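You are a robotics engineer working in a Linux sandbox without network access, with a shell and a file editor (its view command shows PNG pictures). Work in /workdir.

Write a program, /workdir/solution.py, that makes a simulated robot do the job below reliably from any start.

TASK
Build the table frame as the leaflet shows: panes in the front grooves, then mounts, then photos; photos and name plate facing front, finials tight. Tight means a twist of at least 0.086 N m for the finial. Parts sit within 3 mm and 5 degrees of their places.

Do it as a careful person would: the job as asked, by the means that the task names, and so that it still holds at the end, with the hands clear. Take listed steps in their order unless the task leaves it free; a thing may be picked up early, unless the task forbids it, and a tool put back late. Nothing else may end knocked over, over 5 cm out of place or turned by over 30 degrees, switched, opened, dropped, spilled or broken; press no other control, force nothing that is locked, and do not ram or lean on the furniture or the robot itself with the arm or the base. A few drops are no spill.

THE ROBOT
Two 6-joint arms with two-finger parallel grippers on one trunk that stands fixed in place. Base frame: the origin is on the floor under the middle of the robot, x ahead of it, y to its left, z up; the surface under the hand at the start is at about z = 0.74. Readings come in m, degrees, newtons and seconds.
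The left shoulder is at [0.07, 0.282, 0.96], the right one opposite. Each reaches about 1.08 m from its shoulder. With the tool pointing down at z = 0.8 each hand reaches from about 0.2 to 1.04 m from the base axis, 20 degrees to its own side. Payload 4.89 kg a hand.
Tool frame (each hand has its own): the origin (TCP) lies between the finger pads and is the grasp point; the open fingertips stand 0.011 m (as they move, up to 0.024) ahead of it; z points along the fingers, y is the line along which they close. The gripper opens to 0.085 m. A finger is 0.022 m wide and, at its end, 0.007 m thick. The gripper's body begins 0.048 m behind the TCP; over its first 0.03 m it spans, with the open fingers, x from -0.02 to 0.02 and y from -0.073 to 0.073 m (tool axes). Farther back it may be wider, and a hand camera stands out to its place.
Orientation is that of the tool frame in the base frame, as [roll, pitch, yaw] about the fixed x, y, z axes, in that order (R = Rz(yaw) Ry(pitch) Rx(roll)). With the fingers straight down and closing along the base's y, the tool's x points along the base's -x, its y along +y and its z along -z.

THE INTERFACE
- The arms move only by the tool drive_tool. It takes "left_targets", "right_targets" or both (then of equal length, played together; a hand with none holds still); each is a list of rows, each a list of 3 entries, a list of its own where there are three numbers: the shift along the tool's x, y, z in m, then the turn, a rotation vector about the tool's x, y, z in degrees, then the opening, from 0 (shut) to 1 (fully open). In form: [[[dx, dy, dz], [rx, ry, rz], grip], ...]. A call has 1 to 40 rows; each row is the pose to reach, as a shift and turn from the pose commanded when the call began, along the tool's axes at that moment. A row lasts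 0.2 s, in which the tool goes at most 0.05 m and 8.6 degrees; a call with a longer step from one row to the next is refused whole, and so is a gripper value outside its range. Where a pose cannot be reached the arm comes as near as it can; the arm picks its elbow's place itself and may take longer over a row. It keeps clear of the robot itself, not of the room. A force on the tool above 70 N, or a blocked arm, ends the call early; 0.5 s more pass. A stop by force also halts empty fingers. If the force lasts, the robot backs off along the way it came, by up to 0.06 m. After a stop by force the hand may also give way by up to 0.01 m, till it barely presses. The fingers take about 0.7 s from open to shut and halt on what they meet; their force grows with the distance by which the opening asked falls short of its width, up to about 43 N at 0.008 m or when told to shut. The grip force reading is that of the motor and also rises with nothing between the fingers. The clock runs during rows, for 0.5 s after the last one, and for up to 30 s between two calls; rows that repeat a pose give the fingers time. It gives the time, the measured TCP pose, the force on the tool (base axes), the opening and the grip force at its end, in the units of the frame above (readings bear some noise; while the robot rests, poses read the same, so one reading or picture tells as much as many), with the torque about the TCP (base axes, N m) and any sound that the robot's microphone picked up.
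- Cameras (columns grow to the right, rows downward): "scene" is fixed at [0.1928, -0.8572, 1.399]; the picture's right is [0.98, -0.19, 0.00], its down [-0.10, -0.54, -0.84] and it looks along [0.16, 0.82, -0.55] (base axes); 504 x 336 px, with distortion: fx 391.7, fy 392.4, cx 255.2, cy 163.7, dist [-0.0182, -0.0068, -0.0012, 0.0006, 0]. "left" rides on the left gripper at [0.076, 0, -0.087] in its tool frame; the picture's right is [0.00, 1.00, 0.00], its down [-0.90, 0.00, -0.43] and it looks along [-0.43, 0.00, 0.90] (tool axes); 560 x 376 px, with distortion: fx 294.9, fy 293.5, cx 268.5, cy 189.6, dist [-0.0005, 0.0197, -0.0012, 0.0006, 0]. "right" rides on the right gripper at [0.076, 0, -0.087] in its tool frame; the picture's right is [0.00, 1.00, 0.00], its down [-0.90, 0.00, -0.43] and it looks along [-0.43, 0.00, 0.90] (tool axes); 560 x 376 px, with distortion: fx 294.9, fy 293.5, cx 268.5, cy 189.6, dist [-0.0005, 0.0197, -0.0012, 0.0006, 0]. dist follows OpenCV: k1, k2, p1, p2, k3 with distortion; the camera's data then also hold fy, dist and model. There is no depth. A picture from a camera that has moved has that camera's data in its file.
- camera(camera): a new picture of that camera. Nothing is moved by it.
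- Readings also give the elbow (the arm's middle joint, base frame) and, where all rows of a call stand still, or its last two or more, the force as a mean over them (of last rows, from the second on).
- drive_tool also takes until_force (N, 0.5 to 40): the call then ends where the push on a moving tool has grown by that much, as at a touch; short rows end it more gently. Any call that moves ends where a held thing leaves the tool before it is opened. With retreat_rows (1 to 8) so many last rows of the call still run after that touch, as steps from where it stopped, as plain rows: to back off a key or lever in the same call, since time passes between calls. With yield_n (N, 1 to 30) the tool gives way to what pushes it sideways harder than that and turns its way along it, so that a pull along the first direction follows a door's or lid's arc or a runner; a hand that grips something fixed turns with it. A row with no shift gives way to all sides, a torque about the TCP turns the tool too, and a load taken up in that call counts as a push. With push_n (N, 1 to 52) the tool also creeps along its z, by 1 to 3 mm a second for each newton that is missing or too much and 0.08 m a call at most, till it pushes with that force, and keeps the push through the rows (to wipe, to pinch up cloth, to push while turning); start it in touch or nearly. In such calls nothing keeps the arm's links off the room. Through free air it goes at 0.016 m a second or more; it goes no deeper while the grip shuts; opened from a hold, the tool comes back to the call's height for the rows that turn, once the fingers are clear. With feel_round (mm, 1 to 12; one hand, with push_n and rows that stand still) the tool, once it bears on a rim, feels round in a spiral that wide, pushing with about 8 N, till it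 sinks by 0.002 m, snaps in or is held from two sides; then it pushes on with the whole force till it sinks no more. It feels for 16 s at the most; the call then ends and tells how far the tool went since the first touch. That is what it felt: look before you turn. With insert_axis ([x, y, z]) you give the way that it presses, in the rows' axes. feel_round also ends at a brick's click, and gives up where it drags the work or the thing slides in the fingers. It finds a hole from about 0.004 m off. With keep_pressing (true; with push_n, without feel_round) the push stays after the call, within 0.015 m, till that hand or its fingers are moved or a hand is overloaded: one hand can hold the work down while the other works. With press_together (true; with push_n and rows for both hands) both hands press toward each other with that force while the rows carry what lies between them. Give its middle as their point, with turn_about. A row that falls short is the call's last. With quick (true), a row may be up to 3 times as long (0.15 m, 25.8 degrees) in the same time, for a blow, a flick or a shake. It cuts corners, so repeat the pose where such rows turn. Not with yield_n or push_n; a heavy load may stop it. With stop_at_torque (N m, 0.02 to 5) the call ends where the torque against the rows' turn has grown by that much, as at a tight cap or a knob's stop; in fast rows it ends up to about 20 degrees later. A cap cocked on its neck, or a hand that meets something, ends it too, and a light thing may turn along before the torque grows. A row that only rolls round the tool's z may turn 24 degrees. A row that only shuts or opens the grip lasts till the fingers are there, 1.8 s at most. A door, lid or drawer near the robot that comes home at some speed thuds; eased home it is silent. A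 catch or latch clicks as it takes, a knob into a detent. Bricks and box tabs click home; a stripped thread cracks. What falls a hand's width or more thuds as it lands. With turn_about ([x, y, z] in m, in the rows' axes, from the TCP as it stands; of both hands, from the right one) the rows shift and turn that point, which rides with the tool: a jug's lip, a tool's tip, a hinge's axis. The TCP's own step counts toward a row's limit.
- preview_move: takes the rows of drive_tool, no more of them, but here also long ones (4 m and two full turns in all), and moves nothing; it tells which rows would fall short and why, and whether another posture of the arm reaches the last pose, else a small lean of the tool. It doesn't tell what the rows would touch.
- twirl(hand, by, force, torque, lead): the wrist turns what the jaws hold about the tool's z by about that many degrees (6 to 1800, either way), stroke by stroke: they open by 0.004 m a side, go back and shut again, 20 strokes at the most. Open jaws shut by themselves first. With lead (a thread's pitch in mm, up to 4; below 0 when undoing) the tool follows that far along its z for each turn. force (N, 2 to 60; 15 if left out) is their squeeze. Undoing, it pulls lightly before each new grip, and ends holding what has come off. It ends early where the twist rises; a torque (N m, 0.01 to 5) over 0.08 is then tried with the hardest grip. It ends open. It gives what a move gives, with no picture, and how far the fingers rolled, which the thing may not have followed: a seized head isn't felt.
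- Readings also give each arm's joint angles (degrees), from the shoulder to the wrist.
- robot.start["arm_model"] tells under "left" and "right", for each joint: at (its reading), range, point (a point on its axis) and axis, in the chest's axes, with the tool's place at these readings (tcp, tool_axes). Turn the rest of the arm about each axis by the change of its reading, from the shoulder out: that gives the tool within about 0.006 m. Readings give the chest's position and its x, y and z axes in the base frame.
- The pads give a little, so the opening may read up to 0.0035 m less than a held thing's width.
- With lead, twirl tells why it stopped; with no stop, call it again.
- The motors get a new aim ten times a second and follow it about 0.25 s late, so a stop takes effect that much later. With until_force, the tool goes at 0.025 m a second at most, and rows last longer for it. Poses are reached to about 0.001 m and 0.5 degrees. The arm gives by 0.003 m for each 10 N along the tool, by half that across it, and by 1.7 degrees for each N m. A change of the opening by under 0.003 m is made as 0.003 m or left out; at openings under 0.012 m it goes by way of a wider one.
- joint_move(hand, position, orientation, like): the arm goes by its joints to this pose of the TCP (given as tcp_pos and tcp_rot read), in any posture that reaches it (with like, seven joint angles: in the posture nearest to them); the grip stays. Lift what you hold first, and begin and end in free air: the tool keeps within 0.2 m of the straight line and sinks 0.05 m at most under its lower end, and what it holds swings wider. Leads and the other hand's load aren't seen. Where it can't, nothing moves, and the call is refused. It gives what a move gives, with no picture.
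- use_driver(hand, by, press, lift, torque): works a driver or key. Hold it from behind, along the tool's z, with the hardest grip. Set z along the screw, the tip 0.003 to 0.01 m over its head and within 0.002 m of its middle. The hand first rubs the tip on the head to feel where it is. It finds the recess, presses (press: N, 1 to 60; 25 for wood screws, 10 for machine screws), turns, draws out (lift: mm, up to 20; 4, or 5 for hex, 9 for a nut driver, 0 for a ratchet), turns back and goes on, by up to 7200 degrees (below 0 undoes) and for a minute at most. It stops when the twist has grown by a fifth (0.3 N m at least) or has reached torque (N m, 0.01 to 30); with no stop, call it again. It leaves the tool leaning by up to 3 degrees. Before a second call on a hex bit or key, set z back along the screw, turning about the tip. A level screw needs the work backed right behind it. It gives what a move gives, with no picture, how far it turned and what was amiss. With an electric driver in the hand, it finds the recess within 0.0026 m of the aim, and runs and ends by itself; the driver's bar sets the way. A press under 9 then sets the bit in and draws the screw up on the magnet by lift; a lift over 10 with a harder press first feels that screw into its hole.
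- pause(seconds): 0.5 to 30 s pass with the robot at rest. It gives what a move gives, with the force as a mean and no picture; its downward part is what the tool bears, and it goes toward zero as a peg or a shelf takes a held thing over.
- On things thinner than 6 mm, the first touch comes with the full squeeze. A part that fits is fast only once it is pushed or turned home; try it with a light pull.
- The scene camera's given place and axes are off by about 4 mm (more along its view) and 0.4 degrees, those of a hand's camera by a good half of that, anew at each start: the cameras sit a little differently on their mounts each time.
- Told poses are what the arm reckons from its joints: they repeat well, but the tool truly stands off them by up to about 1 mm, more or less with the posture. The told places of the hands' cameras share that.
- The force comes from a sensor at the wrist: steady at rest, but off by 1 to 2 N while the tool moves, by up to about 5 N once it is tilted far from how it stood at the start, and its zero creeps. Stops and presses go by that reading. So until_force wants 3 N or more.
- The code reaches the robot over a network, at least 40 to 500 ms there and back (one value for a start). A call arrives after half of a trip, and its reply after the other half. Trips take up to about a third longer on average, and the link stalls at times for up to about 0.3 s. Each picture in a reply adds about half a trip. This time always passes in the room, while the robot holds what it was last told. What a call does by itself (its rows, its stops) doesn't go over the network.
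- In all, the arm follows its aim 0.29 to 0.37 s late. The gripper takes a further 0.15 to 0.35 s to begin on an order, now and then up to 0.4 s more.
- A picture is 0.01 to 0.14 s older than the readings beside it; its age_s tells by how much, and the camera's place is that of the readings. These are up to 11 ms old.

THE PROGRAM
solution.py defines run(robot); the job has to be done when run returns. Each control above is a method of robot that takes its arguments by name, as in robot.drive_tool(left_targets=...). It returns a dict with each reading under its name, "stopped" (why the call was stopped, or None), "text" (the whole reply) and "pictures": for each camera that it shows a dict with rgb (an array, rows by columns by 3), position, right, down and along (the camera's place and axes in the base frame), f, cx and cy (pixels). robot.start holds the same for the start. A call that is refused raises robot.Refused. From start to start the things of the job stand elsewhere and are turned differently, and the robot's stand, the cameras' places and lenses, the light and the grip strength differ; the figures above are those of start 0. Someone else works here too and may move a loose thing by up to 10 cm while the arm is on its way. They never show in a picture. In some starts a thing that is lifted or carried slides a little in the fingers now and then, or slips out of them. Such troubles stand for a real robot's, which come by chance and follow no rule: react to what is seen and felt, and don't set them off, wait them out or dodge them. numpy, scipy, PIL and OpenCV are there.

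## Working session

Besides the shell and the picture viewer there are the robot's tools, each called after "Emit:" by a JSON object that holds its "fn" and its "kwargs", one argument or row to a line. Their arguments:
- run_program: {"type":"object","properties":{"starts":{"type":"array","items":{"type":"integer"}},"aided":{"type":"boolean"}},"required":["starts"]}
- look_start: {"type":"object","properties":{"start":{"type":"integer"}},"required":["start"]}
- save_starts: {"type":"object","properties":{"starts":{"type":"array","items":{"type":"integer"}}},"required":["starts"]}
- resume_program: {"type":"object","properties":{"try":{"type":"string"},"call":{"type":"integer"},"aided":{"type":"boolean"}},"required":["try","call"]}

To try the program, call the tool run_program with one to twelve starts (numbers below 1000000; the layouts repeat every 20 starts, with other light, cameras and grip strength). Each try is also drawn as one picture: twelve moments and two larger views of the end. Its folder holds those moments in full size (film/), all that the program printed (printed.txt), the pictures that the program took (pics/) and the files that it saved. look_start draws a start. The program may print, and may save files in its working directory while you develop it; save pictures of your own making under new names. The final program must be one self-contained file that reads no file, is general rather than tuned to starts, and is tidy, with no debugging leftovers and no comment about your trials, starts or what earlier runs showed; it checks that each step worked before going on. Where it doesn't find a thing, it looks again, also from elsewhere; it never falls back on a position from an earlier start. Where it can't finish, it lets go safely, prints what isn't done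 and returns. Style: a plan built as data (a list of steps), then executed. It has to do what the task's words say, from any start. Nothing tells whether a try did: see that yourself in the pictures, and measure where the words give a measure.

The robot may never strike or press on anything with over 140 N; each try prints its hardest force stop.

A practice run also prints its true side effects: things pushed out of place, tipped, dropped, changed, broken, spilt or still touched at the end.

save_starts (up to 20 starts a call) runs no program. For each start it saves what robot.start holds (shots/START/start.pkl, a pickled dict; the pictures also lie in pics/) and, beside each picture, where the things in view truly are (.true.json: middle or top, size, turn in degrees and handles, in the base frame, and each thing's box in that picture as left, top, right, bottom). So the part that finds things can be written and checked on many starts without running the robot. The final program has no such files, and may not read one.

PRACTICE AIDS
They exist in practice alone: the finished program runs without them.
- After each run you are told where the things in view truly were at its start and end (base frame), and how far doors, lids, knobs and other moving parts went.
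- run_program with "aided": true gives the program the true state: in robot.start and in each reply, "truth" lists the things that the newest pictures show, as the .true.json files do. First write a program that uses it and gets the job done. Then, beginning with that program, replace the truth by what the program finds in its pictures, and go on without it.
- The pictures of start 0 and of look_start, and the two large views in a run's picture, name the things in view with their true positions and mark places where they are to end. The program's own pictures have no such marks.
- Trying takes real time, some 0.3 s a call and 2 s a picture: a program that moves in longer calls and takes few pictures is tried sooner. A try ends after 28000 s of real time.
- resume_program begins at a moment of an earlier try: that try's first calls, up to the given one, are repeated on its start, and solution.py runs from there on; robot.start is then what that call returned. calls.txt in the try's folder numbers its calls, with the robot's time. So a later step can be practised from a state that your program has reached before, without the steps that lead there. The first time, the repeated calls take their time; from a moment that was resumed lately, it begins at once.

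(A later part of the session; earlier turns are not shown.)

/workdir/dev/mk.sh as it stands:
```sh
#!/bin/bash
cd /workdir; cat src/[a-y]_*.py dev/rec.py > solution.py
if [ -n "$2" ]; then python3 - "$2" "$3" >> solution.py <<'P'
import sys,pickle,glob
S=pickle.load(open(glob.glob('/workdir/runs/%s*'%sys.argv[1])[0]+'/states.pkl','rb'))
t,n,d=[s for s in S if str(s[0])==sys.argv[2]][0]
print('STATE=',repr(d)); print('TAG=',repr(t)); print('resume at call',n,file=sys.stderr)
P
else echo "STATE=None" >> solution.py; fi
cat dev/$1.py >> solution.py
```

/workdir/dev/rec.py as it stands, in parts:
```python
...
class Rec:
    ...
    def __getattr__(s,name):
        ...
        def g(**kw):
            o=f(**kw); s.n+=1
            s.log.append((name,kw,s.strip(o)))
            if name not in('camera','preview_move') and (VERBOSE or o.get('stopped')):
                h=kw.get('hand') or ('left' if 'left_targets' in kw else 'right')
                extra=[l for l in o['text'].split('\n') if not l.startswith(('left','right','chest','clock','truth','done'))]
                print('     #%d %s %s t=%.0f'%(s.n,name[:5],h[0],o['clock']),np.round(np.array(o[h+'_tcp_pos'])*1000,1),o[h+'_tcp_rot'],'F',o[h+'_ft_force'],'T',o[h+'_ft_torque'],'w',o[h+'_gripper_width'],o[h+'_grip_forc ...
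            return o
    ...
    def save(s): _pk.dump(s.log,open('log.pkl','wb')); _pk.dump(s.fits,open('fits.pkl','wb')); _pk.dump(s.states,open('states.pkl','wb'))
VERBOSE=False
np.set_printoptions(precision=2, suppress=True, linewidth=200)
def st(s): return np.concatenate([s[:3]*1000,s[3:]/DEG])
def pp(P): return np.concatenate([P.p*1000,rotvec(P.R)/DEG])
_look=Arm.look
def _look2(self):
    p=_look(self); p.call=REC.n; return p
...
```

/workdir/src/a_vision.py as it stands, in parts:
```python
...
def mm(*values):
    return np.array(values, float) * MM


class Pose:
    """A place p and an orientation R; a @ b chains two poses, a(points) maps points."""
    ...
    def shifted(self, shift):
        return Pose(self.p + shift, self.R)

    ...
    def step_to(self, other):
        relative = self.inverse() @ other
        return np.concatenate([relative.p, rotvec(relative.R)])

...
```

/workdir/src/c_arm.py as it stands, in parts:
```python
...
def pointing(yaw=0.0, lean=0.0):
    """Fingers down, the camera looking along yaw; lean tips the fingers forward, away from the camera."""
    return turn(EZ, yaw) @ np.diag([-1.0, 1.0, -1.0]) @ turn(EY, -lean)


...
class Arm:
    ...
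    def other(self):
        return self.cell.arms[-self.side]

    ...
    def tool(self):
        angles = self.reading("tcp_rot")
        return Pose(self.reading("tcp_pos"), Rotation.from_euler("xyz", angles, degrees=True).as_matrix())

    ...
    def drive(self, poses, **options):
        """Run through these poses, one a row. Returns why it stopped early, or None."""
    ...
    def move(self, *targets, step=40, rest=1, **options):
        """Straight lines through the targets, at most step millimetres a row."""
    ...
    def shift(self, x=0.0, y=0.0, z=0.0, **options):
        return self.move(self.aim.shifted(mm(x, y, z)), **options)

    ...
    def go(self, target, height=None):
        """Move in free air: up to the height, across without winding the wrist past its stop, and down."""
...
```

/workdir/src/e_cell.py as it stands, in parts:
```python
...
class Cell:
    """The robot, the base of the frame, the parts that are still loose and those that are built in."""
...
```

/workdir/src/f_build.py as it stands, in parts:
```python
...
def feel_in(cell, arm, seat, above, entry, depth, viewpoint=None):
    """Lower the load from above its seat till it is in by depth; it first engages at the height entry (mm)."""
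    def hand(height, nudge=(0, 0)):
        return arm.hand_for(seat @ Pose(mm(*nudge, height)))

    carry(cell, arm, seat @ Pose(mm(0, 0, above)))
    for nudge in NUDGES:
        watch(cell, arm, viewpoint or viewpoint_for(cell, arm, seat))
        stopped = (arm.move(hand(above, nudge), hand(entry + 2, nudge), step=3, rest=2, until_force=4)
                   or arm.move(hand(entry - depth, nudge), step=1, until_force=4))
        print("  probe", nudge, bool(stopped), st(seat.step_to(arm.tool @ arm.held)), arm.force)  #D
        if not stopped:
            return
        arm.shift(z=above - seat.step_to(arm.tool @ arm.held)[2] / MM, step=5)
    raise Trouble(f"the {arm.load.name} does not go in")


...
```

Emit:
{"fn": "run_program", "kwargs": {
  "starts": [0,4,11,1],
  "aided": true
}}

```text
start 0: the program crashed; ended at 330 s after 155 calls; force stops 0; side effects: none; picture: runs/008_start0/film.png
truly, at the start (base frame, m): end post middle [0.317, 0.2, 0.835], turned -90.0 degrees; double grooved post middle [0.417, 0.2, 0.835], turned -90.0 degrees; double grooved post middle [0.417, -0.3, 0.835], turned -90.0 degrees; end post middle [0.317, -0.3, 0.835], turned -90.0 degrees; small pane middle [0.302, 0.315, 0.815], turned -90.0 degrees; small window mount middle [0.562, 0.315, 0.815], turned -90.0 degrees; hill photo middle [0.417, -0.422, 0.815], turned -90.0 degrees; small pane middle [0.387, 0.315, 0.815], turned -90.0 degrees; small window mount middle [0.562, 0.195, 0.815], turned -90.0 degrees; boat photo middle [0.532, -0.408, 0.815], turned -90.0 degrees; small pane middle [0.472, 0.315, 0.815], turned -90.0 degrees; small window mount middle [0.562, -0.29, 0.815], turned -90.0 degrees; sunset photo middle [0.302, -0.408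, 0.815], turned -90.0 degrees; top rail middle [0.359, -0.05, 0.758], turned -90.0 degrees; name plate middle [0.299, -0.05, 0.767], turned -90.0 degrees; finial middle [0.299, 0.09, 0.765], turned -90.0 degrees
truly, at the end (base frame, m): end post middle [0.462, 0.102, 0.845], turned -90.0 degrees; double grooved post middle [0.462, 0.0, 0.845], turned -90.0 degrees; double grooved post middle [0.462, -0.1, 0.845], turned -90.0 degrees; end post middle [0.462, -0.201, 0.845], turned 90.0 degrees; small pane middle [0.302, 0.315, 0.815], turned -90.0 degrees; small window mount middle [0.562, 0.315, 0.815], turned -90.0 degrees; hill photo middle [0.468, 0.051, 0.845], turned -90.0 degrees; small pane middle [0.387, 0.315, 0.815], turned -90.0 degrees; small window mount middle [0.562, 0.195, 0.815], turned -90.0 degrees; boat photo middle [0.532, -0.408, 0.815], turned -90.0 degrees; small pane middle [0.472, 0.315, 0.815], turned -90.0 degrees; small window mount middle [0.562, -0.29, 0.815], turned -90.0 degrees; sunset photo middle [0.302, -0.408, 0.815], turned -90.0 degrees; top rail middle [0.359, -0.05, 0.758], turned -90.0 degrees; name plate middle [0.299, -0.05, 0.767], turned -90.0 degrees; finial middle [0.299, 0.09, 0.765], turned -90.0 degrees
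26 42.6 stopped in row 11 (left hand): the force on the tool changed by as much as was asked; the commanded pose now lies on the row's line, as far along as the tool got
  lower [ 0.03  0.06 -0.12  0.04  0.12  0.27] [-0.1  0.6  0.4]
  confirm double post 0.71 [ 0.07 -0.03  0.02  0.04 -0.05  0.09] 109 231.3
3 end post 0
  inspect end post 0.88 [-144.91  249.8    -9.65] [ 0.02 -0.26 -0.06  0.   -0.   -0.45]
  take end post 22.9 [ 0.17  0.04  0.25 -0.1  -0.2   0.16] [0.1 0.6 1.2]
  watch 0.8 [-0.28  0.07 -0.02  0.06 -0.11 -0.23] 22.9
  probe (0, 0) False [-0.13 -0.36 15.24  0.06  0.09  0.2 ] [-0.7  1.2  0.8]
     #126 drive l t=271 [462.9 101.3 901.8] [-179.9, 0.2, 90.2] F [-0.1, 1.5, 1.8] T [-0.2, 0.04, 0.04] w 0.0229 42.6 stopped in row 10 (left hand): the force on the tool changed by as much as was asked; the commanded pose now lies on the row's line, as far along as the tool got
  lower [ 0.37 -0.26  0.24  0.06  0.09  0.2 ] [-0.1  1.5  1.8]
  confirm end post 0.8 [ 0.43 -0.04 -0.01  0.09  0.02  0.14] 132 278.4
4 hill photo 0
  inspect hill photo 0.9 [ -44.46 -371.26  -29.85] [ 0.32  0.81  0.03 -0.    0.   -0.15]
  take hill photo 3.0 [-0.24  0.13  0.56  0.3  -0.2   0.02] [-0.7 -0.6  0.2]
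  watch 0.84 [ 0.21 -0.37  0.64  0.24 -0.34  0.22] 3.0
  probe (0, 0) False [  0.63  -0.21 121.8   -0.27   0.06   0.32] [-0.6 -0.2  0. ]
     #149 drive r t=322 [468.6  51.9 919.8] [179.9, -0.2, -90.2] F [-0.7, -0.5, 1.0] T [0.18, -0.15, 0.0] w 0.003 38.0 stopped in row 4 (right hand): the force on the tool changed by as much as was asked; the commanded pose now lies on the row's line, as far along as the tool got
  lower [-0.27 -0.48  1.19 -0.17  0.06  0.32] [-0.7 -0.5  1. ]
  confirm hill photo 0.76 [ 0.11  0.87  2.45  0.05 -0.19  0.13] 155 329.5
Traceback (most recent call last):
  File "solution.py", line 1176, in run
    cell.built[step.kind,step.place]=step.action(cell,step.kind,step.place); snapshot(cell,i)
                                     ~~~~~~~~~~~^^^^^^^^^^^^^^^^^^^^^^^^^^^
  File "solution.py", line 1077, in slide_sheet
    confirm(cell, arm, sheet, seat)
    ~~~~~~~^^^^^^^^^^^^^^^^^^^^^^^^
  File "solution.py", line 1033, in confirm
    raise Trouble(f"the {part.name} does not sit right")
<run_path>.Trouble: the hill photo does not sit right

start 4: the program ran to its end; ended at 976 s after 490 calls; force stops 0; side effects: none; picture: runs/008_start4/film.png
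truly, at the start (base frame, m): end post middle [0.317, 0.2, 0.835], turned -90.0 degrees; double grooved post middle [0.417, 0.2, 0.835], turned -90.0 degrees; double grooved post middle [0.417, -0.3, 0.835], turned -90.0 degrees; end post middle [0.317, -0.3, 0.835], turned -90.0 degrees; small pane middle [0.302, 0.315, 0.815], turned -90.0 degrees; small window mount middle [0.562, 0.315, 0.815], turned -90.0 degrees; hill photo middle [0.417, -0.422, 0.815], turned -90.0 degrees; small pane middle [0.387, 0.315, 0.815], turned -90.0 degrees; small window mount middle [0.562, 0.195, 0.815], turned -90.0 degrees; boat photo middle [0.532, -0.408, 0.815], turned -90.0 degrees; small pane middle [0.472, 0.315, 0.815], turned -90.0 degrees; small window mount middle [0.562, -0.29, 0.815], turned -90.0 degrees; sunset photo middle [0.302, -0.408, 0.815], turned -90.0 degrees; top rail middle [0.385, -0.013, 0.758], turned 94.0 degrees; name plate middle [0.299, -0.05, 0.767], turned -90.0 degrees; finial middle [0.304, 0.153, 0.762], turned 112.0 degrees
truly, at the end (base frame, m): end post middle [0.462, 0.102, 0.845], turned -90.0 degrees; double grooved post middle [0.462, 0.001, 0.845], turned -91.0 degrees; double grooved post middle [0.462, -0.1, 0.845], turned -91.0 degrees; end post middle [0.462, -0.202, 0.845], turned 91.0 degrees; small pane middle [0.455, -0.151, 0.845], turned -90.0 degrees; small window mount middle [0.463, -0.152, 0.845], turned -90.0 degrees; hill photo middle [0.469, 0.052, 0.845], turned -90.0 degrees; small pane middle [0.455, -0.05, 0.845], turned -90.0 degrees; small window mount middle [0.462, 0.052, 0.845], turned -90.0 degrees; boat photo middle [0.469, -0.051, 0.845], turned -90.0 degrees; small pane middle [0.455, 0.052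, 0.845], turned -90.0 degrees; small window mount middle [0.463, -0.05, 0.845], turned -90.0 degrees; sunset photo middle [0.469, -0.152, 0.845], turned -90.0 degrees; top rail middle [0.462, -0.05, 0.916], turned 90.0 degrees; name plate middle [0.299, -0.05, 0.767], turned -90.0 degrees; finial middle [0.304, 0.153, 0.762], turned 112.0 degrees
.1]
  watch 0.76 [ 0.68 -0.8   0.27 -0.34  0.12 -0.03] 2.3
     #428 drive l t=856 [ 454.5 -149.4 1047.8] [179.9, -0.5, 89.6] F [0.4, -0.7, 1.5] T [0.14, 0.04, 0.01] w 0.0023 21.5 stopped in row 6 (left hand): the force on the tool changed by as much as was asked; the commanded pose now lies on the row's line, as far along as the tool got
  probe (0, 0) True [  0.3    1.14 128.56   0.26  -0.09  -0.25] [ 0.4 -0.7  1.5]
  watch 0.76 [-0.16  0.2   0.29 -0.02  0.04 -0.11] 2.3
  probe (0, 0) False [ -0.19  -1.05 124.15  -0.26   0.06   0.14] [ 0.3 -1.3  0.2]
  lower [ 0.31 -1.35 15.95 -0.26  0.06  0.24] [-0.6 -1.7  0. ]
  confirm pane 0.78 [ 0.15  0.79  0.27 -0.01 -0.04  0.25] 441 879.7
13 rail 0
  found [('finial', np.float64(0.74), -163, -140, 0), ('finial', np.float64(0.68), -163, -80, 0), ('finial', np.float64(0.78), -172, 95, 89), ('finial', np.float64(0.72), -155, 205, 89), ('rail', np.float64(0.86), -77, 37, 0), ('name p', np.float64(0.78), -163, 1, 0)]
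  inspect rail 0.84 [-76.72  37.12 -30.15] [-0.22 -0.1   0.22  0.   -0.   -0.07]
  room 6 5
  take rail 26.5 [ 0.27 -0.19 -0.02  0.   -0.23  0.19] [-1.1 -0.9  0.7]
  watch 0.68 [ 0.98 -0.17  1.03  0.05  0.48  0.05] 26.5
     #470 drive l t=947 [460.6 -48.7 957.8] [179.4, -0.1, 90.2] F [-0.2, -1.0, 0.6] T [0.13, -0.05, 0.02] w 0.0265 26.6 stopped in row 5 (left hand): the force on the tool changed by as much as was asked; the commanded pose now lies on the row's line, as far along as the tool got
  probe (0, 0) True [ 0.2   0.61 19.02  0.15 -0.12  0.28] [-0.2 -1.   0.6]
  watch 0.74 [-0.38  0.33  0.1   0.46  0.4   0.16] 26.5
     #476 drive l t=956 [459.9 -49.7 958.7] [179.1, 0.6, 89.7] F [-0.2, -0.6, 1.0] T [0.04, -0.03, 0.01] w 0.0265 26.8 stopped in row 4 (left hand): the force on the tool changed by as much as was asked; the commanded pose now lies on the row's line, as far along as the tool got
  probe (0, 0) True [-0.73 -0.43 20.03 -0.1  -0.02 -0.06] [-0.2 -0.6  1. ]
  watch 0.8 [ 0.07 -0.08  0.35 -0.01  0.12  0.03] 26.5
  probe (0.7, 0) False [ 1.24 -0.41 12.98 -0.11  0.1  -0.03] [-0.5 -0.4  0.1]
     #484 drive l t=969 [461.1 -49.2 938.4] [178.7, 0.7, 89.7] F [-0.1, -0.8, 1.0] T [0.11, -0.02, 0.02] w 0.0261 26.3 stopped in row 9 (left hand): the force on the tool changed by as much as was asked; the commanded pose now lies on the row's line, as far along as the tool got
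  lower [ 0.74 -0.06  0.09 -0.21 -0.3  -0.03] [-0.1 -0.8  1. ]
  confirm rail 0.83 [ 0.22 -0.23 -0.22 -0.08  0.28 -0.06] 490 975.7

start 11: the program ran to its end; ended at 752 s after 399 calls; force stops 0; side effects: none; picture: runs/008_start11/film.png
truly, at the start (base frame, m): end post middle [0.317, 0.25, 0.835], turned -90.0 degrees; double grooved post middle [0.417, 0.25, 0.835], turned -90.0 degrees; double grooved post middle [0.417, -0.25, 0.835], turned -90.0 degrees; end post middle [0.317, -0.25, 0.835], turned -90.0 degrees; small pane middle [0.302, 0.365, 0.815], turned -90.0 degrees; small window mount middle [0.562, 0.365, 0.815], turned -90.0 degrees; hill photo middle [0.417, -0.372, 0.815], turned -90.0 degrees; small pane middle [0.387, 0.365, 0.815], turned -90.0 degrees; small window mount middle [0.562, 0.245, 0.815], turned -90.0 degrees; boat photo middle [0.532, -0.358, 0.815], turned -90.0 degrees; small pane middle [0.472, 0.365, 0.815], turned -90.0 degrees; small window mount middle [0.562, -0.24, 0.815], turned -90.0 degrees; sunset photo middle [0.302, -0.358, 0.815], turned -90.0 degrees; top rail middle [0.378, -0.042, 0.758], turned -87.0 degrees; name plate middle [0.299, 0.0, 0.767], turned -90.0 degrees; finial middle [0.288, 0.207, 0.762], turned -151.0 degrees
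truly, at the end (base frame, m): end post middle [0.462, 0.152, 0.845], turned -90.0 degrees; double grooved post middle [0.462, 0.051, 0.845], turned -90.0 degrees; double grooved post middle [0.462, -0.051, 0.845], turned -89.0 degrees; end post middle [0.462, -0.152, 0.845], turned 89.0 degrees; small pane middle [0.455, -0.102, 0.845], turned -90.0 degrees; small window mount middle [0.462, -0.102, 0.845], turned -90.0 degrees; hill photo middle [0.469, 0.101, 0.845], turned -90.0 degrees; small pane middle [0.456, 0.0, 0.845], turned -90.0 degrees; small window mount middle [0.462, 0.101, 0.845], turned -90.0 degrees; boat photo middle [0.468, 0.0, 0.845], turned -90.0 degrees; small pane middle [0.455, 0.102, 0.845], turned -90.0 degrees; small window mount middle [0.462, 0.0, 0.845], turned -90.0 degrees; sunset photo middle [0.469, -0.102, 0.845], turned -90.0 degrees; top rail middle [0.462, 0.001, 0.916], turned -90.0 degrees; name plate middle [0.299, 0.0, 0.767], turned -90.0 degrees; finial middle [0.288, 0.207, 0.762], turned -151.0 degrees
0.79 -0.24 -0.31  0.04] 2.4
  probe (0, 0) False [ -0.34   0.92 123.63   0.15  -0.01  -0.03] [-0.6 -0.4  0. ]
  lower [-0.54  0.22 15.23  0.15 -0.01 -0.03] [-0.4  0.   0.1]
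  confirm pane 0.83 [-0.03  0.5   0.37 -0.09 -0.04  0.09] 313 583.8
11 pane 1
  inspect pane 0.77 [-75.18 365.42 -29.5 ] [-0.3   0.11 -0.1   0.   -0.    0.09]
  take pane 2.4 [-0.18 -0.87  0.3  -0.08 -0.2   0.13] [-0.1 -0.3  0. ]
  watch 0.54 [ 0.08 -2.55 -0.59 -0.38 -0.12 -0.06] 2.4
     #328 drive l t=616 [ 457.1    1.4 1048.6] [179.7, -0.4, 89.9] F [-0.6, -0.3, 0.8] T [0.03, -0.08, 0.01] w 0.0024 25.8 stopped in row 5 (left hand): the force on the tool changed by as much as was asked; the commanded pose now lies on the row's line, as far along as the tool got
  probe (0, 0) True [  2.4    0.47 128.69   0.22  -0.33  -0.03] [-0.6 -0.3  0.8]
  watch 0.68 [-0.04  1.9   1.09  0.37  0.16 -0.14] 2.4
  probe (0, 0) False [  0.07  -0.24 123.68  -0.21   0.02   0.32] [-0.8  0.1 -0.1]
  lower [ 0.27 -0.78 16.49 -0.31  0.02  0.32] [-0.6 -0.3 -0.2]
  confirm pane 0.8 [-0.09  0.83  0.24 -0.02  0.24 -0.15] 341 637.9
12 pane 2
  inspect pane 0.69 [-160.17  365.6   -29.4 ] [-0.29  0.3   0.13 -0.   -0.   -0.21]
  take pane 2.4 [-0.5  -0.39 -0.4   0.11  0.   -0.01] [-0.6 -0.2  0.1]
  watch 0.76 [ 0.   -0.14 -0.04 -0.03  0.33 -0.25] 2.4
  probe (0, 0) False [  0.84   0.62 124.87  -0.13  -0.08   0.06] [-0.7  0.1  0. ]
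  lower [ 1.04  0.22 15.67 -0.13 -0.08  0.06] [-0.8  0.  -0.6]
  confirm pane 0.83 [-0.45  0.18  0.2   0.02  0.15 -0.05] 363 682.8
13 rail 0
  found [('finial', np.float64(0.71), -173, 205, 89), ('finial', np.float64(0.67), -163, -80, 0), ('finial', np.float64(0.74), -171, -129, 89), ('finial', np.float64(0.72), -163, 80, 0), ('rail', np.float64(0.91), -84, -42, 0), ('name p', np.float64(0.78), -163, 0, 0)]
  inspect rail 0.83 [-83.84 -42.07 -29.79] [ 0.14  0.11  0.04  0.   -0.    0.01]
  room 3 5
  take rail 26.4 [-0.01  0.43 -0.82  0.1   0.11  0.07] [0.1 0.3 0. ]
  watch 0.7 [0.18 0.25 1.23 0.01 0.09 0.06] 26.4
  probe (0, 0) False [-0.25  0.48 13.25  0.11  0.09  0.35] [-0.1 -0.2 -0.2]
     #393 drive r t=745 [462.1   0.5 938.9] [-179.6, 0.0, -89.8] F [-0.3, -0.8, 0.1] T [0.15, -0.05, 0.0] w 0.026 30.5 stopped in row 7 (right hand): the force on the tool changed by as much as was asked; the commanded pose now lies on the row's line, as far along as the tool got
  lower [ 0.25  0.73  1.35  0.01 -0.31  0.35] [-0.3 -0.8  0.1]
  confirm rail 0.8 [-0.14  1.29 -0.19  0.06  0.21  0.22] 399 751.6

start 1: the program ran to its end; ended at 772 s after 405 calls; force stops 0; side effects: none; picture: runs/008_start1/film.png
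truly, at the start (base frame, m): end post middle [0.317, 0.2, 0.835], turned -90.0 degrees; double grooved post middle [0.417, 0.2, 0.835], turned -90.0 degrees; double grooved post middle [0.417, -0.3, 0.835], turned -90.0 degrees; end post middle [0.317, -0.3, 0.835], turned -90.0 degrees; small pane middle [0.302, 0.315, 0.815], turned -90.0 degrees; small window mount middle [0.562, 0.315, 0.815], turned -90.0 degrees; hill photo middle [0.417, -0.422, 0.815], turned -90.0 degrees; small pane middle [0.387, 0.315, 0.815], turned -90.0 degrees; small window mount middle [0.562, 0.195, 0.815], turned -90.0 degrees; boat photo middle [0.532, -0.408, 0.815], turned -90.0 degrees; small pane middle [0.472, 0.315, 0.815], turned -90.0 degrees; small window mount middle [0.562, -0.29, 0.815], turned -90.0 degrees; sunset photo middle [0.302, -0.408, 0.815], turned -90.0 degrees; top rail middle [0.359, -0.05, 0.758], turned -90.0 degrees; name plate middle [0.299, -0.05, 0.767], turned -90.0 degrees; finial middle [0.287, 0.128, 0.762], turned 1.0 degrees
truly, at the end (base frame, m): end post middle [0.462, 0.102, 0.845], turned -91.0 degrees; double grooved post middle [0.462, 0.001, 0.845], turned -91.0 degrees; double grooved post middle [0.462, -0.1, 0.845], turned -90.0 degrees; end post middle [0.462, -0.202, 0.845], turned 90.0 degrees; small pane middle [0.455, -0.152, 0.845], turned -90.0 degrees; small window mount middle [0.462, -0.152, 0.845], turned -90.0 degrees; hill photo middle [0.469, 0.052, 0.845], turned -90.0 degrees; small pane middle [0.455, -0.049, 0.845], turned -90.0 degrees; small window mount middle [0.462, 0.052, 0.845], turned -90.0 degrees; boat photo middle [0.469, -0.05, 0.845], turned -90.0 degrees; small pane middle [0.455, 0.052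, 0.845], turned -90.0 degrees; small window mount middle [0.461, -0.05, 0.845], turned -90.0 degrees; sunset photo middle [0.469, -0.151, 0.845], turned -90.0 degrees; top rail middle [0.462, -0.05, 0.916], turned -90.0 degrees; name plate middle [0.299, -0.05, 0.767], turned -90.0 degrees; finial middle [0.287, 0.128, 0.762], turned 1.0 degrees
39 124.53  -0.18   0.2   -0.08] [ 0.5 -0.3  0. ]
  lower [ 0.14 -0.02 13.53 -0.18  0.2  -0.08] [ 1.  -0.2  0. ]
  confirm pane 0.82 [-0.11  0.43  0.39 -0.01  0.04 -0.14] 319 603.5
11 pane 1
  inspect pane 0.84 [-74.72 365.56 -30.14] [ 0.15  0.19 -0.25  0.   -0.01 -0.04]
  take pane 2.4 [ 0.43 -0.33 -0.11  0.21 -0.3  -0.1 ] [ 0.6 -0.4  0.8]
  watch 0.73 [-0.02 -0.87  1.2  -0.17  0.23 -0.1 ] 2.4
  probe (0, 0) False [  0.54   0.03 122.56   0.43  -0.18  -0.01] [ 1.1  0.4 -0.1]
  lower [ 1.34  1.03 15.46  0.43 -0.18 -0.01] [ 1.1 -0.2 -0.3]
  confirm pane 0.89 [-0.25 -1.85  0.11 -0.16  0.03  0.19] 341 648.5
12 pane 2
  inspect pane 0.78 [-159.98  365.68  -29.56] [-0.01  0.37  0.31 -0.   -0.   -0.14]
  take pane 2.4 [-0.13  0.53 -0.74 -0.19  0.1   0.19] [ 0.8 -0.6  0.4]
  watch 0.76 [-0.06 -0.68  0.24 -0.09 -0.26 -0.24] 2.4
     #356 drive l t=680 [ 457.6 -151.  1049. ] [-179.9, -0.1, 90.2] F [0.9, -1.5, 1.1] T [0.19, 0.13, 0.03] w 0.0024 15.9 stopped in row 5 (left hand): the force on the tool changed by as much as was asked; the commanded pose now lies on the row's line, as far along as the tool got
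  probe (0, 0) True [  1.81  -0.13 128.88  -0.09   0.03  -0.13] [ 0.9 -1.5  1.1]
  watch 0.81 [-0.35  0.02  0.25  0.39  0.03 -0.3 ] 2.4
  probe (0, 0) False [ -0.23   0.89 123.93   0.3    0.07   0.07] [ 0.8 -0.5  0.4]
  lower [-0.43  0.79 15.13  0.3   0.07  0.07] [ 0.8 -0.7 -0.5]
  confirm pane 0.84 [ 0.24  0.98  0.22  0.09 -0.23 -0.2 ] 369 702.3
13 rail 0
  found [('finial', np.float64(0.76), -174, -161, 89), ('finial', np.float64(0.78), -163, -81, 0), ('finial', np.float64(0.85), -171, 101, 90), ('finial', np.float64(0.79), -175, 181, 89), ('finial', np.float64(0.74), -175, 181, 89), ('rail', np.float64(0.93), -103, 0, 0), ('name p', np.float64(0.8), -163, 0, 0)]
  inspect rail 0.88 [-102.86   -0.23  -30.06] [ 0.01  0.03  0.13 -0.   -0.    0.05]
  room 0 5
  take rail 26.0 [-0.3   0.18  0.28 -0.   -0.   -0.28] [-0.5 -0.6  0.3]
  watch 0.93 [ 0.16  0.52  0.36 -0.01  0.   -0.31] 26.0
  probe (0, 0) False [ 0.1  -0.18 12.8   0.09 -0.1  -0.38] [ 0.  -0.5 -0.9]
     #399 drive r t=766 [462.  -50.8 935.8] [-179.9, 0.1, -90.1] F [-0.2, -0.3, 0.0] T [-0.07, -0.06, 0.01] w 0.026 20.2 stopped in row 8 (right hand): the force on the tool changed by as much as was asked; the commanded pose now lies on the row's line, as far along as the tool got
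  lower [ 0.   -0.28  0.2   0.09 -0.1  -0.38] [-0.2 -0.3  0. ]
  confirm rail 0.86 [ 0.3  -0.44 -0.05  0.07  0.09 -0.27] 405 772.0
```

```bash
cd /workdir && for s in 0 4 11 1; do echo == $s; grep -v '^     #' runs/008_start$s/printed.txt | grep -E "watch|True|confirm|inspect" | cut -c1-110 | awk '{$1=$1};1' | sed 's/\[ /[/g' | grep -E "watch|True" | awk '/watch/{printf "%s | ", $0; next}{print "\n   MISS " $0}' | sed 's/watch //g' | cut -c1-900; echo; done; grep -h '^     #' runs/008_start*/printed.txt | sed 's/.*w 0\.[0-9]* [0-9.]* //' | sed 's/row [0-9]*//; s/left\|right//' | sort | uniq -c
```

```text
== 0
0.77 [-0.58 0.11 -0.1 0.06 0.09 -0.21] 22.599999999999998 | 0.78 [0.21 -0.15 0.02 -0.13 0.12 0.08] 22.599999999999998 | 0.76 [-0.04 0.13 -0.46 0.04 0.03 0.2 ] 22.599999999999998 | 0.8 [-0.28 0.07 -0.02 0.06 -0.11 -0.23] 22.9 | 0.84 [0.21 -0.37 0.64 0.24 -0.34 0.22] 3.0 | 

== 4
0.78 [-0.32 0.23 0.02 0.06 -0.03 -0.15] 22.599999999999998 | 0.78 [-0.32 -0.46 0.54 -0.08 0.2 -0.08] 22.2 | 0.76 [0.71 0.25 -0.14 0.03 -0.15 -0.14] 22.599999999999998 | 
   MISS probe (0, 0) True [1.57 0.76 20.3 0.13 -0.25 0.27] [0.4 -0.8 1.1]
0.75 [-0.14 0. -0.09 -0.06 0.01 -0.08] 22.599999999999998 | 0.85 [0.27 -0.19 -0.18 -0.02 -0.21 0.14] 22.2 | 0.84 [-1.23 0.63 1.28 0.21 -0.3 0.51] 2.7 | 
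   MISS probe (0, 0) True [0.76 0.69 129.46 0.11 0.29 -0.29] [0.2 0.4 0.6]
0.84 [0.3 0.03 -0.18 0.09 -0.13 0.04] 2.7 | 
   MISS probe (0, 0) True [1.05 -0.65 129.67 -0.4 -0.33 0.25] [-0.4 0.3 1.4]
0.84 [0.02 0.16 -3.31 0.02 0.04 -0.02] 2.7 | 
   MISS probe (0.7, 0) True [0.37 0.03 129.27 0.12 0.2 -0.17] [-0.6 0.2 0.9]
0.81 [0.25 0.03 -0.21 0.04 -0.05 -0.02] 2.7 | 
   MISS probe (-0.7, 0) True [-1.35 0.3 128.85 0.06 0.05 -0.09] [-0.1 0.5 0.8]
0.84 [-0.52 -0.17 0.09 -0.04 0.15 -0.01] 2.7 | 
   MISS probe (0, 0.9) True [0.87 -0.03 129.43 -0.09 -0.29 0.41] [-1.3 0.2 1.2]
0.84 [0.33 0.58 0.22 0.24 -0.1 0.01] 2.7 | 0.82 [-1.02 1.09 1.38 0.41 -0.2 0.47] 2.7 | 
   MISS probe (0, 0) True [-0.08 -0.63 128.73 0.12 0.2 0.22] [-0.6 -0.4 1.6]
0.83 [0.36 -0.57 -0.05 -0.25 -0.08 0.02] 2.7 | 0.81 [-0.42 0.64 1.67 0.18 0.04 0.32] 2.7 | 0.8 [0.43 -0.75 -0.77 -0.28 -0.27 -0.1 ] 2.3 | 0.71 [-0.09 1.63 0.52 -0.07 0.15 0.15] 2.3 | 0.75 [0.56 -0.28 -4.63 -0.3 -0.12 0.08] 2.3 | 
   MISS probe (0, 0) True [1.82 -0.86 128.81 -0.1 0.08 0.2 ] [-0.4 -0.6 2.3]
0.76 [0.27 -0.6 -0.53 -0.33 -0.11 0.12] 2.3 | 
   MISS probe (0, 0) True [-0.75 0.98 127.79 0.26 0.27 -0.18] [-0.1 -0.5 0.7]
0.79 [-0.08 0.21 0.59 -0.06 0.03 0.04] 2.3 | 
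   MISS probe (0.7, 0) True [1.61 -0.85 129.38 -0.3 -0.2 -0.14] [-0.2 -1.2 0.8]
0.74 [0.04 0.63 0.97 0.47 0.03 0. ] 2.3 | 
   MISS probe (-0.7, 0) True [-1.8 0.14 130.24 0.07 0.13 0.36] [-0.2 -0.1 1.5]
0.83 [-0.16 -0.06 -1.35 0.07 -0.1 -0.1 ] 2.3 | 
   MISS probe (0, 0.9) True [0.44 1.58 128.5 0.14 0.03 -0.24] [-1.1 -0.9 1.1]
0.68 [-0.29 0.33 1.29 0.45 0.14 0.06] 2.3 | 
   MISS probe (0, -0.9) True [0.33 -1.37 129.59 -0.01 -0.23 0.33] [0. -0.5 1.4]
0.78 [0.26 -0.73 -1.3 -0.76 -0.04 -0.02] 2.3 | 0.61 [0.05 -2.76 -2.11 -0.89 0.2 -0.16] 2.3 | 
   MISS probe (0, 0) True [1.01 0.35 127.7 0.11 -0. -0.09] [-0.3 -1.2 1. ]
0.62 [-0.14 -0.45 0.89 0.51 -0.1 0.17] 2.3 | 
   MISS probe (0, 0) True [-0.29 0.92 127.29 0.22 0. 0.08] [-0.4 -0.8 1. ]
0.61 [0.32 1.8 -0.31 0.58 -0.08 -0.15] 2.3 | 
   MISS probe (0.7, 0) True [1.37 -0.56 127.51 -0.3 -0.17 -0.06] [-0.8 -1. 0.1]
0.65 [-0.1 -0.92 1.89 -0.33 -0.07 0.09] 2.3 | 0.75 [0.55 -0.19 0.26 -0.23 0.18 0.22] 2.3 | 
   MISS probe (0, 0) True [-1.78 -0.04 129.1 -0.12 -0.02 0.01] [-0.5 -1.2 1.3]
0.7 [-0.09 -0.66 0.13 -0.47 0. 0.01] 2.3 | 0.76 [0.68 -0.8 0.27 -0.34 0.12 -0.03] 2.3 | 
   MISS probe (0, 0) True [0.3 1.14 128.56 0.26 -0.09 -0.25] [0.4 -0.7 1.5]
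0.76 [-0.16 0.2 0.29 -0.02 0.04 -0.11] 2.3 | 0.68 [0.98 -0.17 1.03 0.05 0.48 0.05] 26.5 | 
   MISS probe (0, 0) True [0.2 0.61 19.02 0.15 -0.12 0.28] [-0.2 -1. 0.6]
0.74 [-0.38 0.33 0.1 0.46 0.4 0.16] 26.5 | 
   MISS probe (0, 0) True [-0.73 -0.43 20.03 -0.1 -0.02 -0.06] [-0.2 -0.6 1. ]
0.8 [0.07 -0.08 0.35 -0.01 0.12 0.03] 26.5 | 

== 11
0.7 [-0.41 0.47 -0.02 0.15 -0.03 -0. ] 22.9 | 0.77 [0.44 -0.16 0.87 0.04 -0. 0.15] 22.4 | 
   MISS probe (0, 0) True [-1.52 0.8 20.74 0.04 0.39 -0.05] [0.3 -0.2 0.4]
0.71 [0.4 -0.01 -0.06 0.07 0. 0.05] 22.4 | 0.67 [-0.59 -0.53 -0.96 -0.25 0.11 0.11] 22.4 | 0.78 [0.27 -0.39 -0.3 -0.04 -0.01 0.05] 22.4 | 0.82 [-0.23 1.04 0.39 0.5 0.07 0.03] 2.9 | 0.66 [-0.31 0.7 1. 0. -0.34 -0.04] 2.9 | 
   MISS probe (0, 0) True [1.41 0.28 129.06 0. 0.05 -0.07] [0.2 0.3 0.2]
0.79 [0.19 -0.84 0.15 0.07 0.02 0.67] 2.9 | 0.75 [-0.4 0.86 1.35 0.19 -0.12 -0.01] 2.9 | 0.79 [0.15 -0.31 0.26 0. -0.32 0.14] 2.4 | 0.66 [0.18 1.65 0.73 0.5 -0.02 0.08] 2.4 | 0.67 [0.37 -1.65 0.76 -0.95 0.03 0.11] 2.4 | 
   MISS probe (0, 0) True [0.4 0.53 128.66 0.05 0.23 0.2 ] [-0.6 -0.5 0.4]
0.72 [-0.09 1.38 -0.97 0.93 0.03 -0.02] 2.4 | 0.55 [-0.32 -1.98 1.14 0.39 0.22 -0.3 ] 2.4 | 
   MISS probe (0, 0) True [-0.2 0.22 130.24 -0.11 -0.1 -0.07] [-0.2 -0.4 0.4]
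0.61 [0.32 0.91 -0.79 -0.24 -0.31 0.04] 2.4 | 0.54 [0.08 -2.55 -0.59 -0.38 -0.12 -0.06] 2.4 | 
   MISS probe (0, 0) True [2.4 0.47 128.69 0.22 -0.33 -0.03] [-0.6 -0.3 0.8]
0.68 [-0.04 1.9 1.09 0.37 0.16 -0.14] 2.4 | 0.76 [0. -0.14 -0.04 -0.03 0.33 -0.25] 2.4 | 0.7 [0.18 0.25 1.23 0.01 0.09 0.06] 26.4 | 

== 1
0.74 [0.39 0.31 -0.12 0.09 0.04 0.09] 22.4 | 0.82 [0.36 0.19 0.17 0.17 -0.07 0.03] 22.8 | 0.8 [-0.66 0.1 -0.09 -0.02 0.1 0.05] 22.4 | 0.8 [-0.02 -0.16 -0.03 -0.11 -0.03 -0.31] 22.8 | 0.85 [-0.31 0.18 0.75 0.1 0.19 0.16] 2.8 | 
   MISS probe (0, 0) True [0.71 -0.19 128.28 0.2 0.08 -0.06] [0.3 0.2 0.4]
0.84 [0.02 0.3 0.19 -0.03 -0. 0.13] 2.8 | 
   MISS probe (0, 0) True [0.8 0.02 128.87 -0.03 -0.33 0.07] [-0.8 0. 0.9]
0.88 [0.27 -0.07 -0.16 0.1 -0.09 -0.02] 2.8 | 0.79 [0.31 0.96 -0.15 0.35 0.07 -0.18] 2.8 | 
   MISS probe (0, 0) True [1.68 1.19 128.43 0.15 -0.14 -0.19] [-0.2 -0.3 0.9]
0.81 [-0.41 -0.33 0.15 -0.16 -0.05 0.24] 2.8 | 0.8 [-0.2 0.66 0.24 0. -0.16 0.03] 2.8 | 0.72 [-0.22 0.02 0.25 -0.01 0.07 -0.16] 2.4 | 0.68 [0.04 1.2 1.74 0.16 0.05 -0.11] 2.4 | 
   MISS probe (0, 0) True [-0.83 -0.49 129.64 -0.14 -0.46 0.09] [-1. 0.1 0.7]
0.78 [-0.15 -1.13 -1.2 -0.36 0.16 -0.07] 2.4 | 0.69 [-0.5 -0.95 1.11 -0.61 0.12 -0.03] 2.4 | 
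   MISS probe (0, 0) True [0.45 0.17 128.42 0.19 -0.18 0.04] [0.4 0.1 1. ]
0.71 [0.1 0.46 -0.06 0.51 -0.11 0.01] 2.4 | 0.57 [0.21 -1.34 -1.77 -0.18 0.01 -0.18] 2.4 | 0.73 [-0.02 -0.87 1.2 -0.17 0.23 -0.1 ] 2.4 | 0.76 [-0.06 -0.68 0.24 -0.09 -0.26 -0.24] 2.4 | 
   MISS probe (0, 0) True [1.81 -0.13 128.88 -0.09 0.03 -0.13] [0.9 -1.5 1.1]
0.81 [-0.35 0.02 0.25 0.39 0.03 -0.3 ] 2.4 | 0.93 [0.16 0.52 0.36 -0.01 0. -0.31] 26.0 | 

     60 stopped in  ( hand): the force on the tool changed by as much as was asked; the commanded pose now lies on the row's line, as far along as the tool got
```

View /workdir/runs/008_start4/film.png

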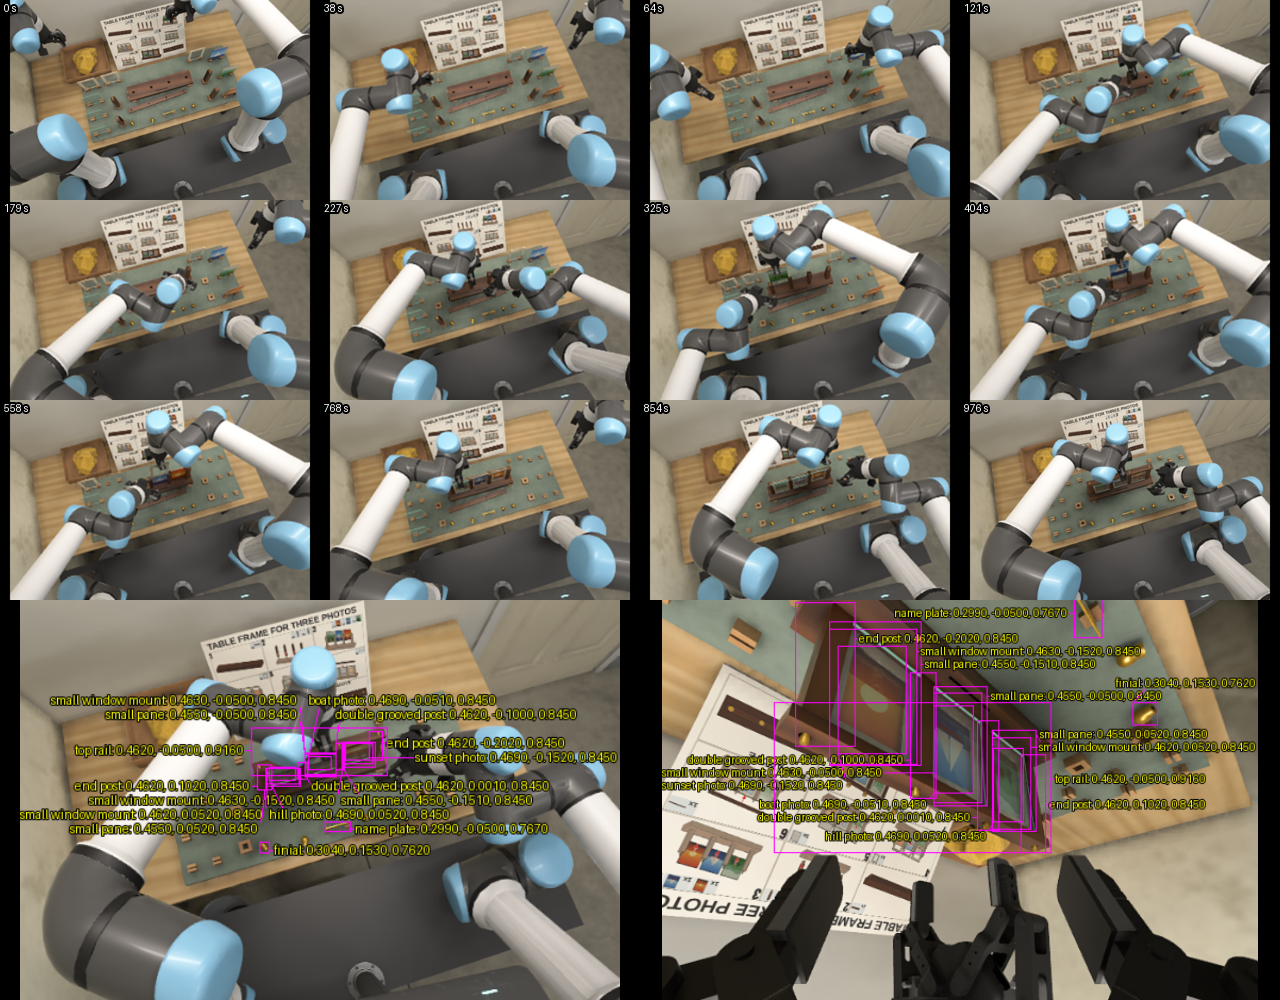

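```bash
cd /workdir && python3 - <<'E'
p='dev/rec.py'; s=open(p).read()
s=s.replace("VERBOSE=False\n","""VERBOSE=False
import builtins as _bi
_DBG=open('dbg.txt','w')
def print(*a):
    _bi.print(*a,file=_DBG,flush=True)
""",1)
s=s.replace("def st(s)","np.set_printoptions(legacy='1.25') if np.__version__[0]=='2' else 0\ndef st(s)")
s=s.replace("if name not in('camera','preview_move') and (VERBOSE or o.get('stopped')):","if name not in('camera','preview_move') and (VERBOSE or (o.get('stopped') and 'as much as was asked' not in o['text']) or 'sound' in o['text'] or 'heard' in o['text']):")
open(p,'w').write(s)
E
cat > dev/e7.py <<'E'
def run(robot):
    r=Rec(robot); cell=Cell(r); arm=cell.arms[1]
    A=Pose((0.462,0.0,1.05),pointing(-90)); tip=Pose(mm(0,0,137))
    def rep(tag): print(tag,st(arm.aim.step_to(arm.tool)),((arm.tool@tip).p-(arm.aim@tip).p)*1000)
    try:
        arm.other.go(Pose((0.42,-0.38,1.12),pointing())); arm.go(A); rep('A')
        for k in range(3): arm.drive([A]*2); rep('still')
        for k in range(5): arm.move(A.shifted(mm(0,0,10)),A,step=5); rep('from above')
        for k in range(3): arm.move(A.shifted(mm(0,0,-10)),A,step=5); rep('from below')
        for k in range(3): arm.move(A.shifted(mm(0,0,3)),A,step=0.5); rep('slow above')
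        for k in range(16): arm.shift(z=-0.25); rep('z.25')
        for k in range(10): arm.shift(z=-1); rep('z1')
        for k in range(12): arm.shift(x=0.25); rep('x.25')
        for k in range(6): arm.shift(z=-3,step=1,until_force=4); rep('z3 guarded')
        for k in range(6): arm.shift(z=-3,step=1,yield_n=2); rep('z3 yield')
        for k in range(4): arm.drive([arm.aim]*2,push_n=3); rep('push')
    except Exception as e: print(repr(e))
    finally: r.save()
E
dev/mk.sh e7
```

```text
(no output)
```

Emit:
{"fn": "run_program", "kwargs": {
  "starts": [4],
  "aided": true
}}

```text
start 4: the program ran to its end; ended at 109 s after 70 calls; force stops 0; side effects: none; picture: runs/009_start4/film.png
truly, at the start (base frame, m): end post middle [0.317, 0.2, 0.835], turned -90.0 degrees; double grooved post middle [0.417, 0.2, 0.835], turned -90.0 degrees; double grooved post middle [0.417, -0.3, 0.835], turned -90.0 degrees; end post middle [0.317, -0.3, 0.835], turned -90.0 degrees; small pane middle [0.302, 0.315, 0.815], turned -90.0 degrees; small window mount middle [0.562, 0.315, 0.815], turned -90.0 degrees; hill photo middle [0.417, -0.422, 0.815], turned -90.0 degrees; small pane middle [0.387, 0.315, 0.815], turned -90.0 degrees; small window mount middle [0.562, 0.195, 0.815], turned -90.0 degrees; boat photo middle [0.532, -0.408, 0.815], turned -90.0 degrees; small pane middle [0.472, 0.315, 0.815], turned -90.0 degrees; small window mount middle [0.562, -0.29, 0.815], turned -90.0 degrees; sunset photo middle [0.302, -0.408, 0.815], turned -90.0 degrees; top rail middle [0.385, -0.013, 0.758], turned 94.0 degrees; name plate middle [0.299, -0.05, 0.767], turned -90.0 degrees; finial middle [0.304, 0.153, 0.762], turned 112.0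 degrees
truly, at the end (base frame, m): end post middle [0.317, 0.2, 0.835], turned -90.0 degrees; double grooved post middle [0.417, 0.2, 0.835], turned -90.0 degrees; double grooved post middle [0.417, -0.3, 0.835], turned -90.0 degrees; end post middle [0.317, -0.3, 0.835], turned -90.0 degrees; small pane middle [0.302, 0.315, 0.815], turned -90.0 degrees; small window mount middle [0.562, 0.315, 0.815], turned -90.0 degrees; hill photo middle [0.417, -0.422, 0.815], turned -90.0 degrees; small pane middle [0.387, 0.315, 0.815], turned -90.0 degrees; small window mount middle [0.562, 0.195, 0.815], turned -90.0 degrees; boat photo middle [0.532, -0.408, 0.815], turned -90.0 degrees; small pane middle [0.472, 0.315, 0.815], turned -90.0 degrees; small window mount middle [0.562, -0.29, 0.815], turned -90.0 degrees; sunset photo middle [0.302, -0.408, 0.815], turned -90.0 degrees; top rail middle [0.385, -0.013, 0.758], turned 94.0 degrees; name plate middle [0.299, -0.05, 0.767], turned -90.0 degrees; finial middle [0.304, 0.153, 0.762], turned 112.0 degrees
```

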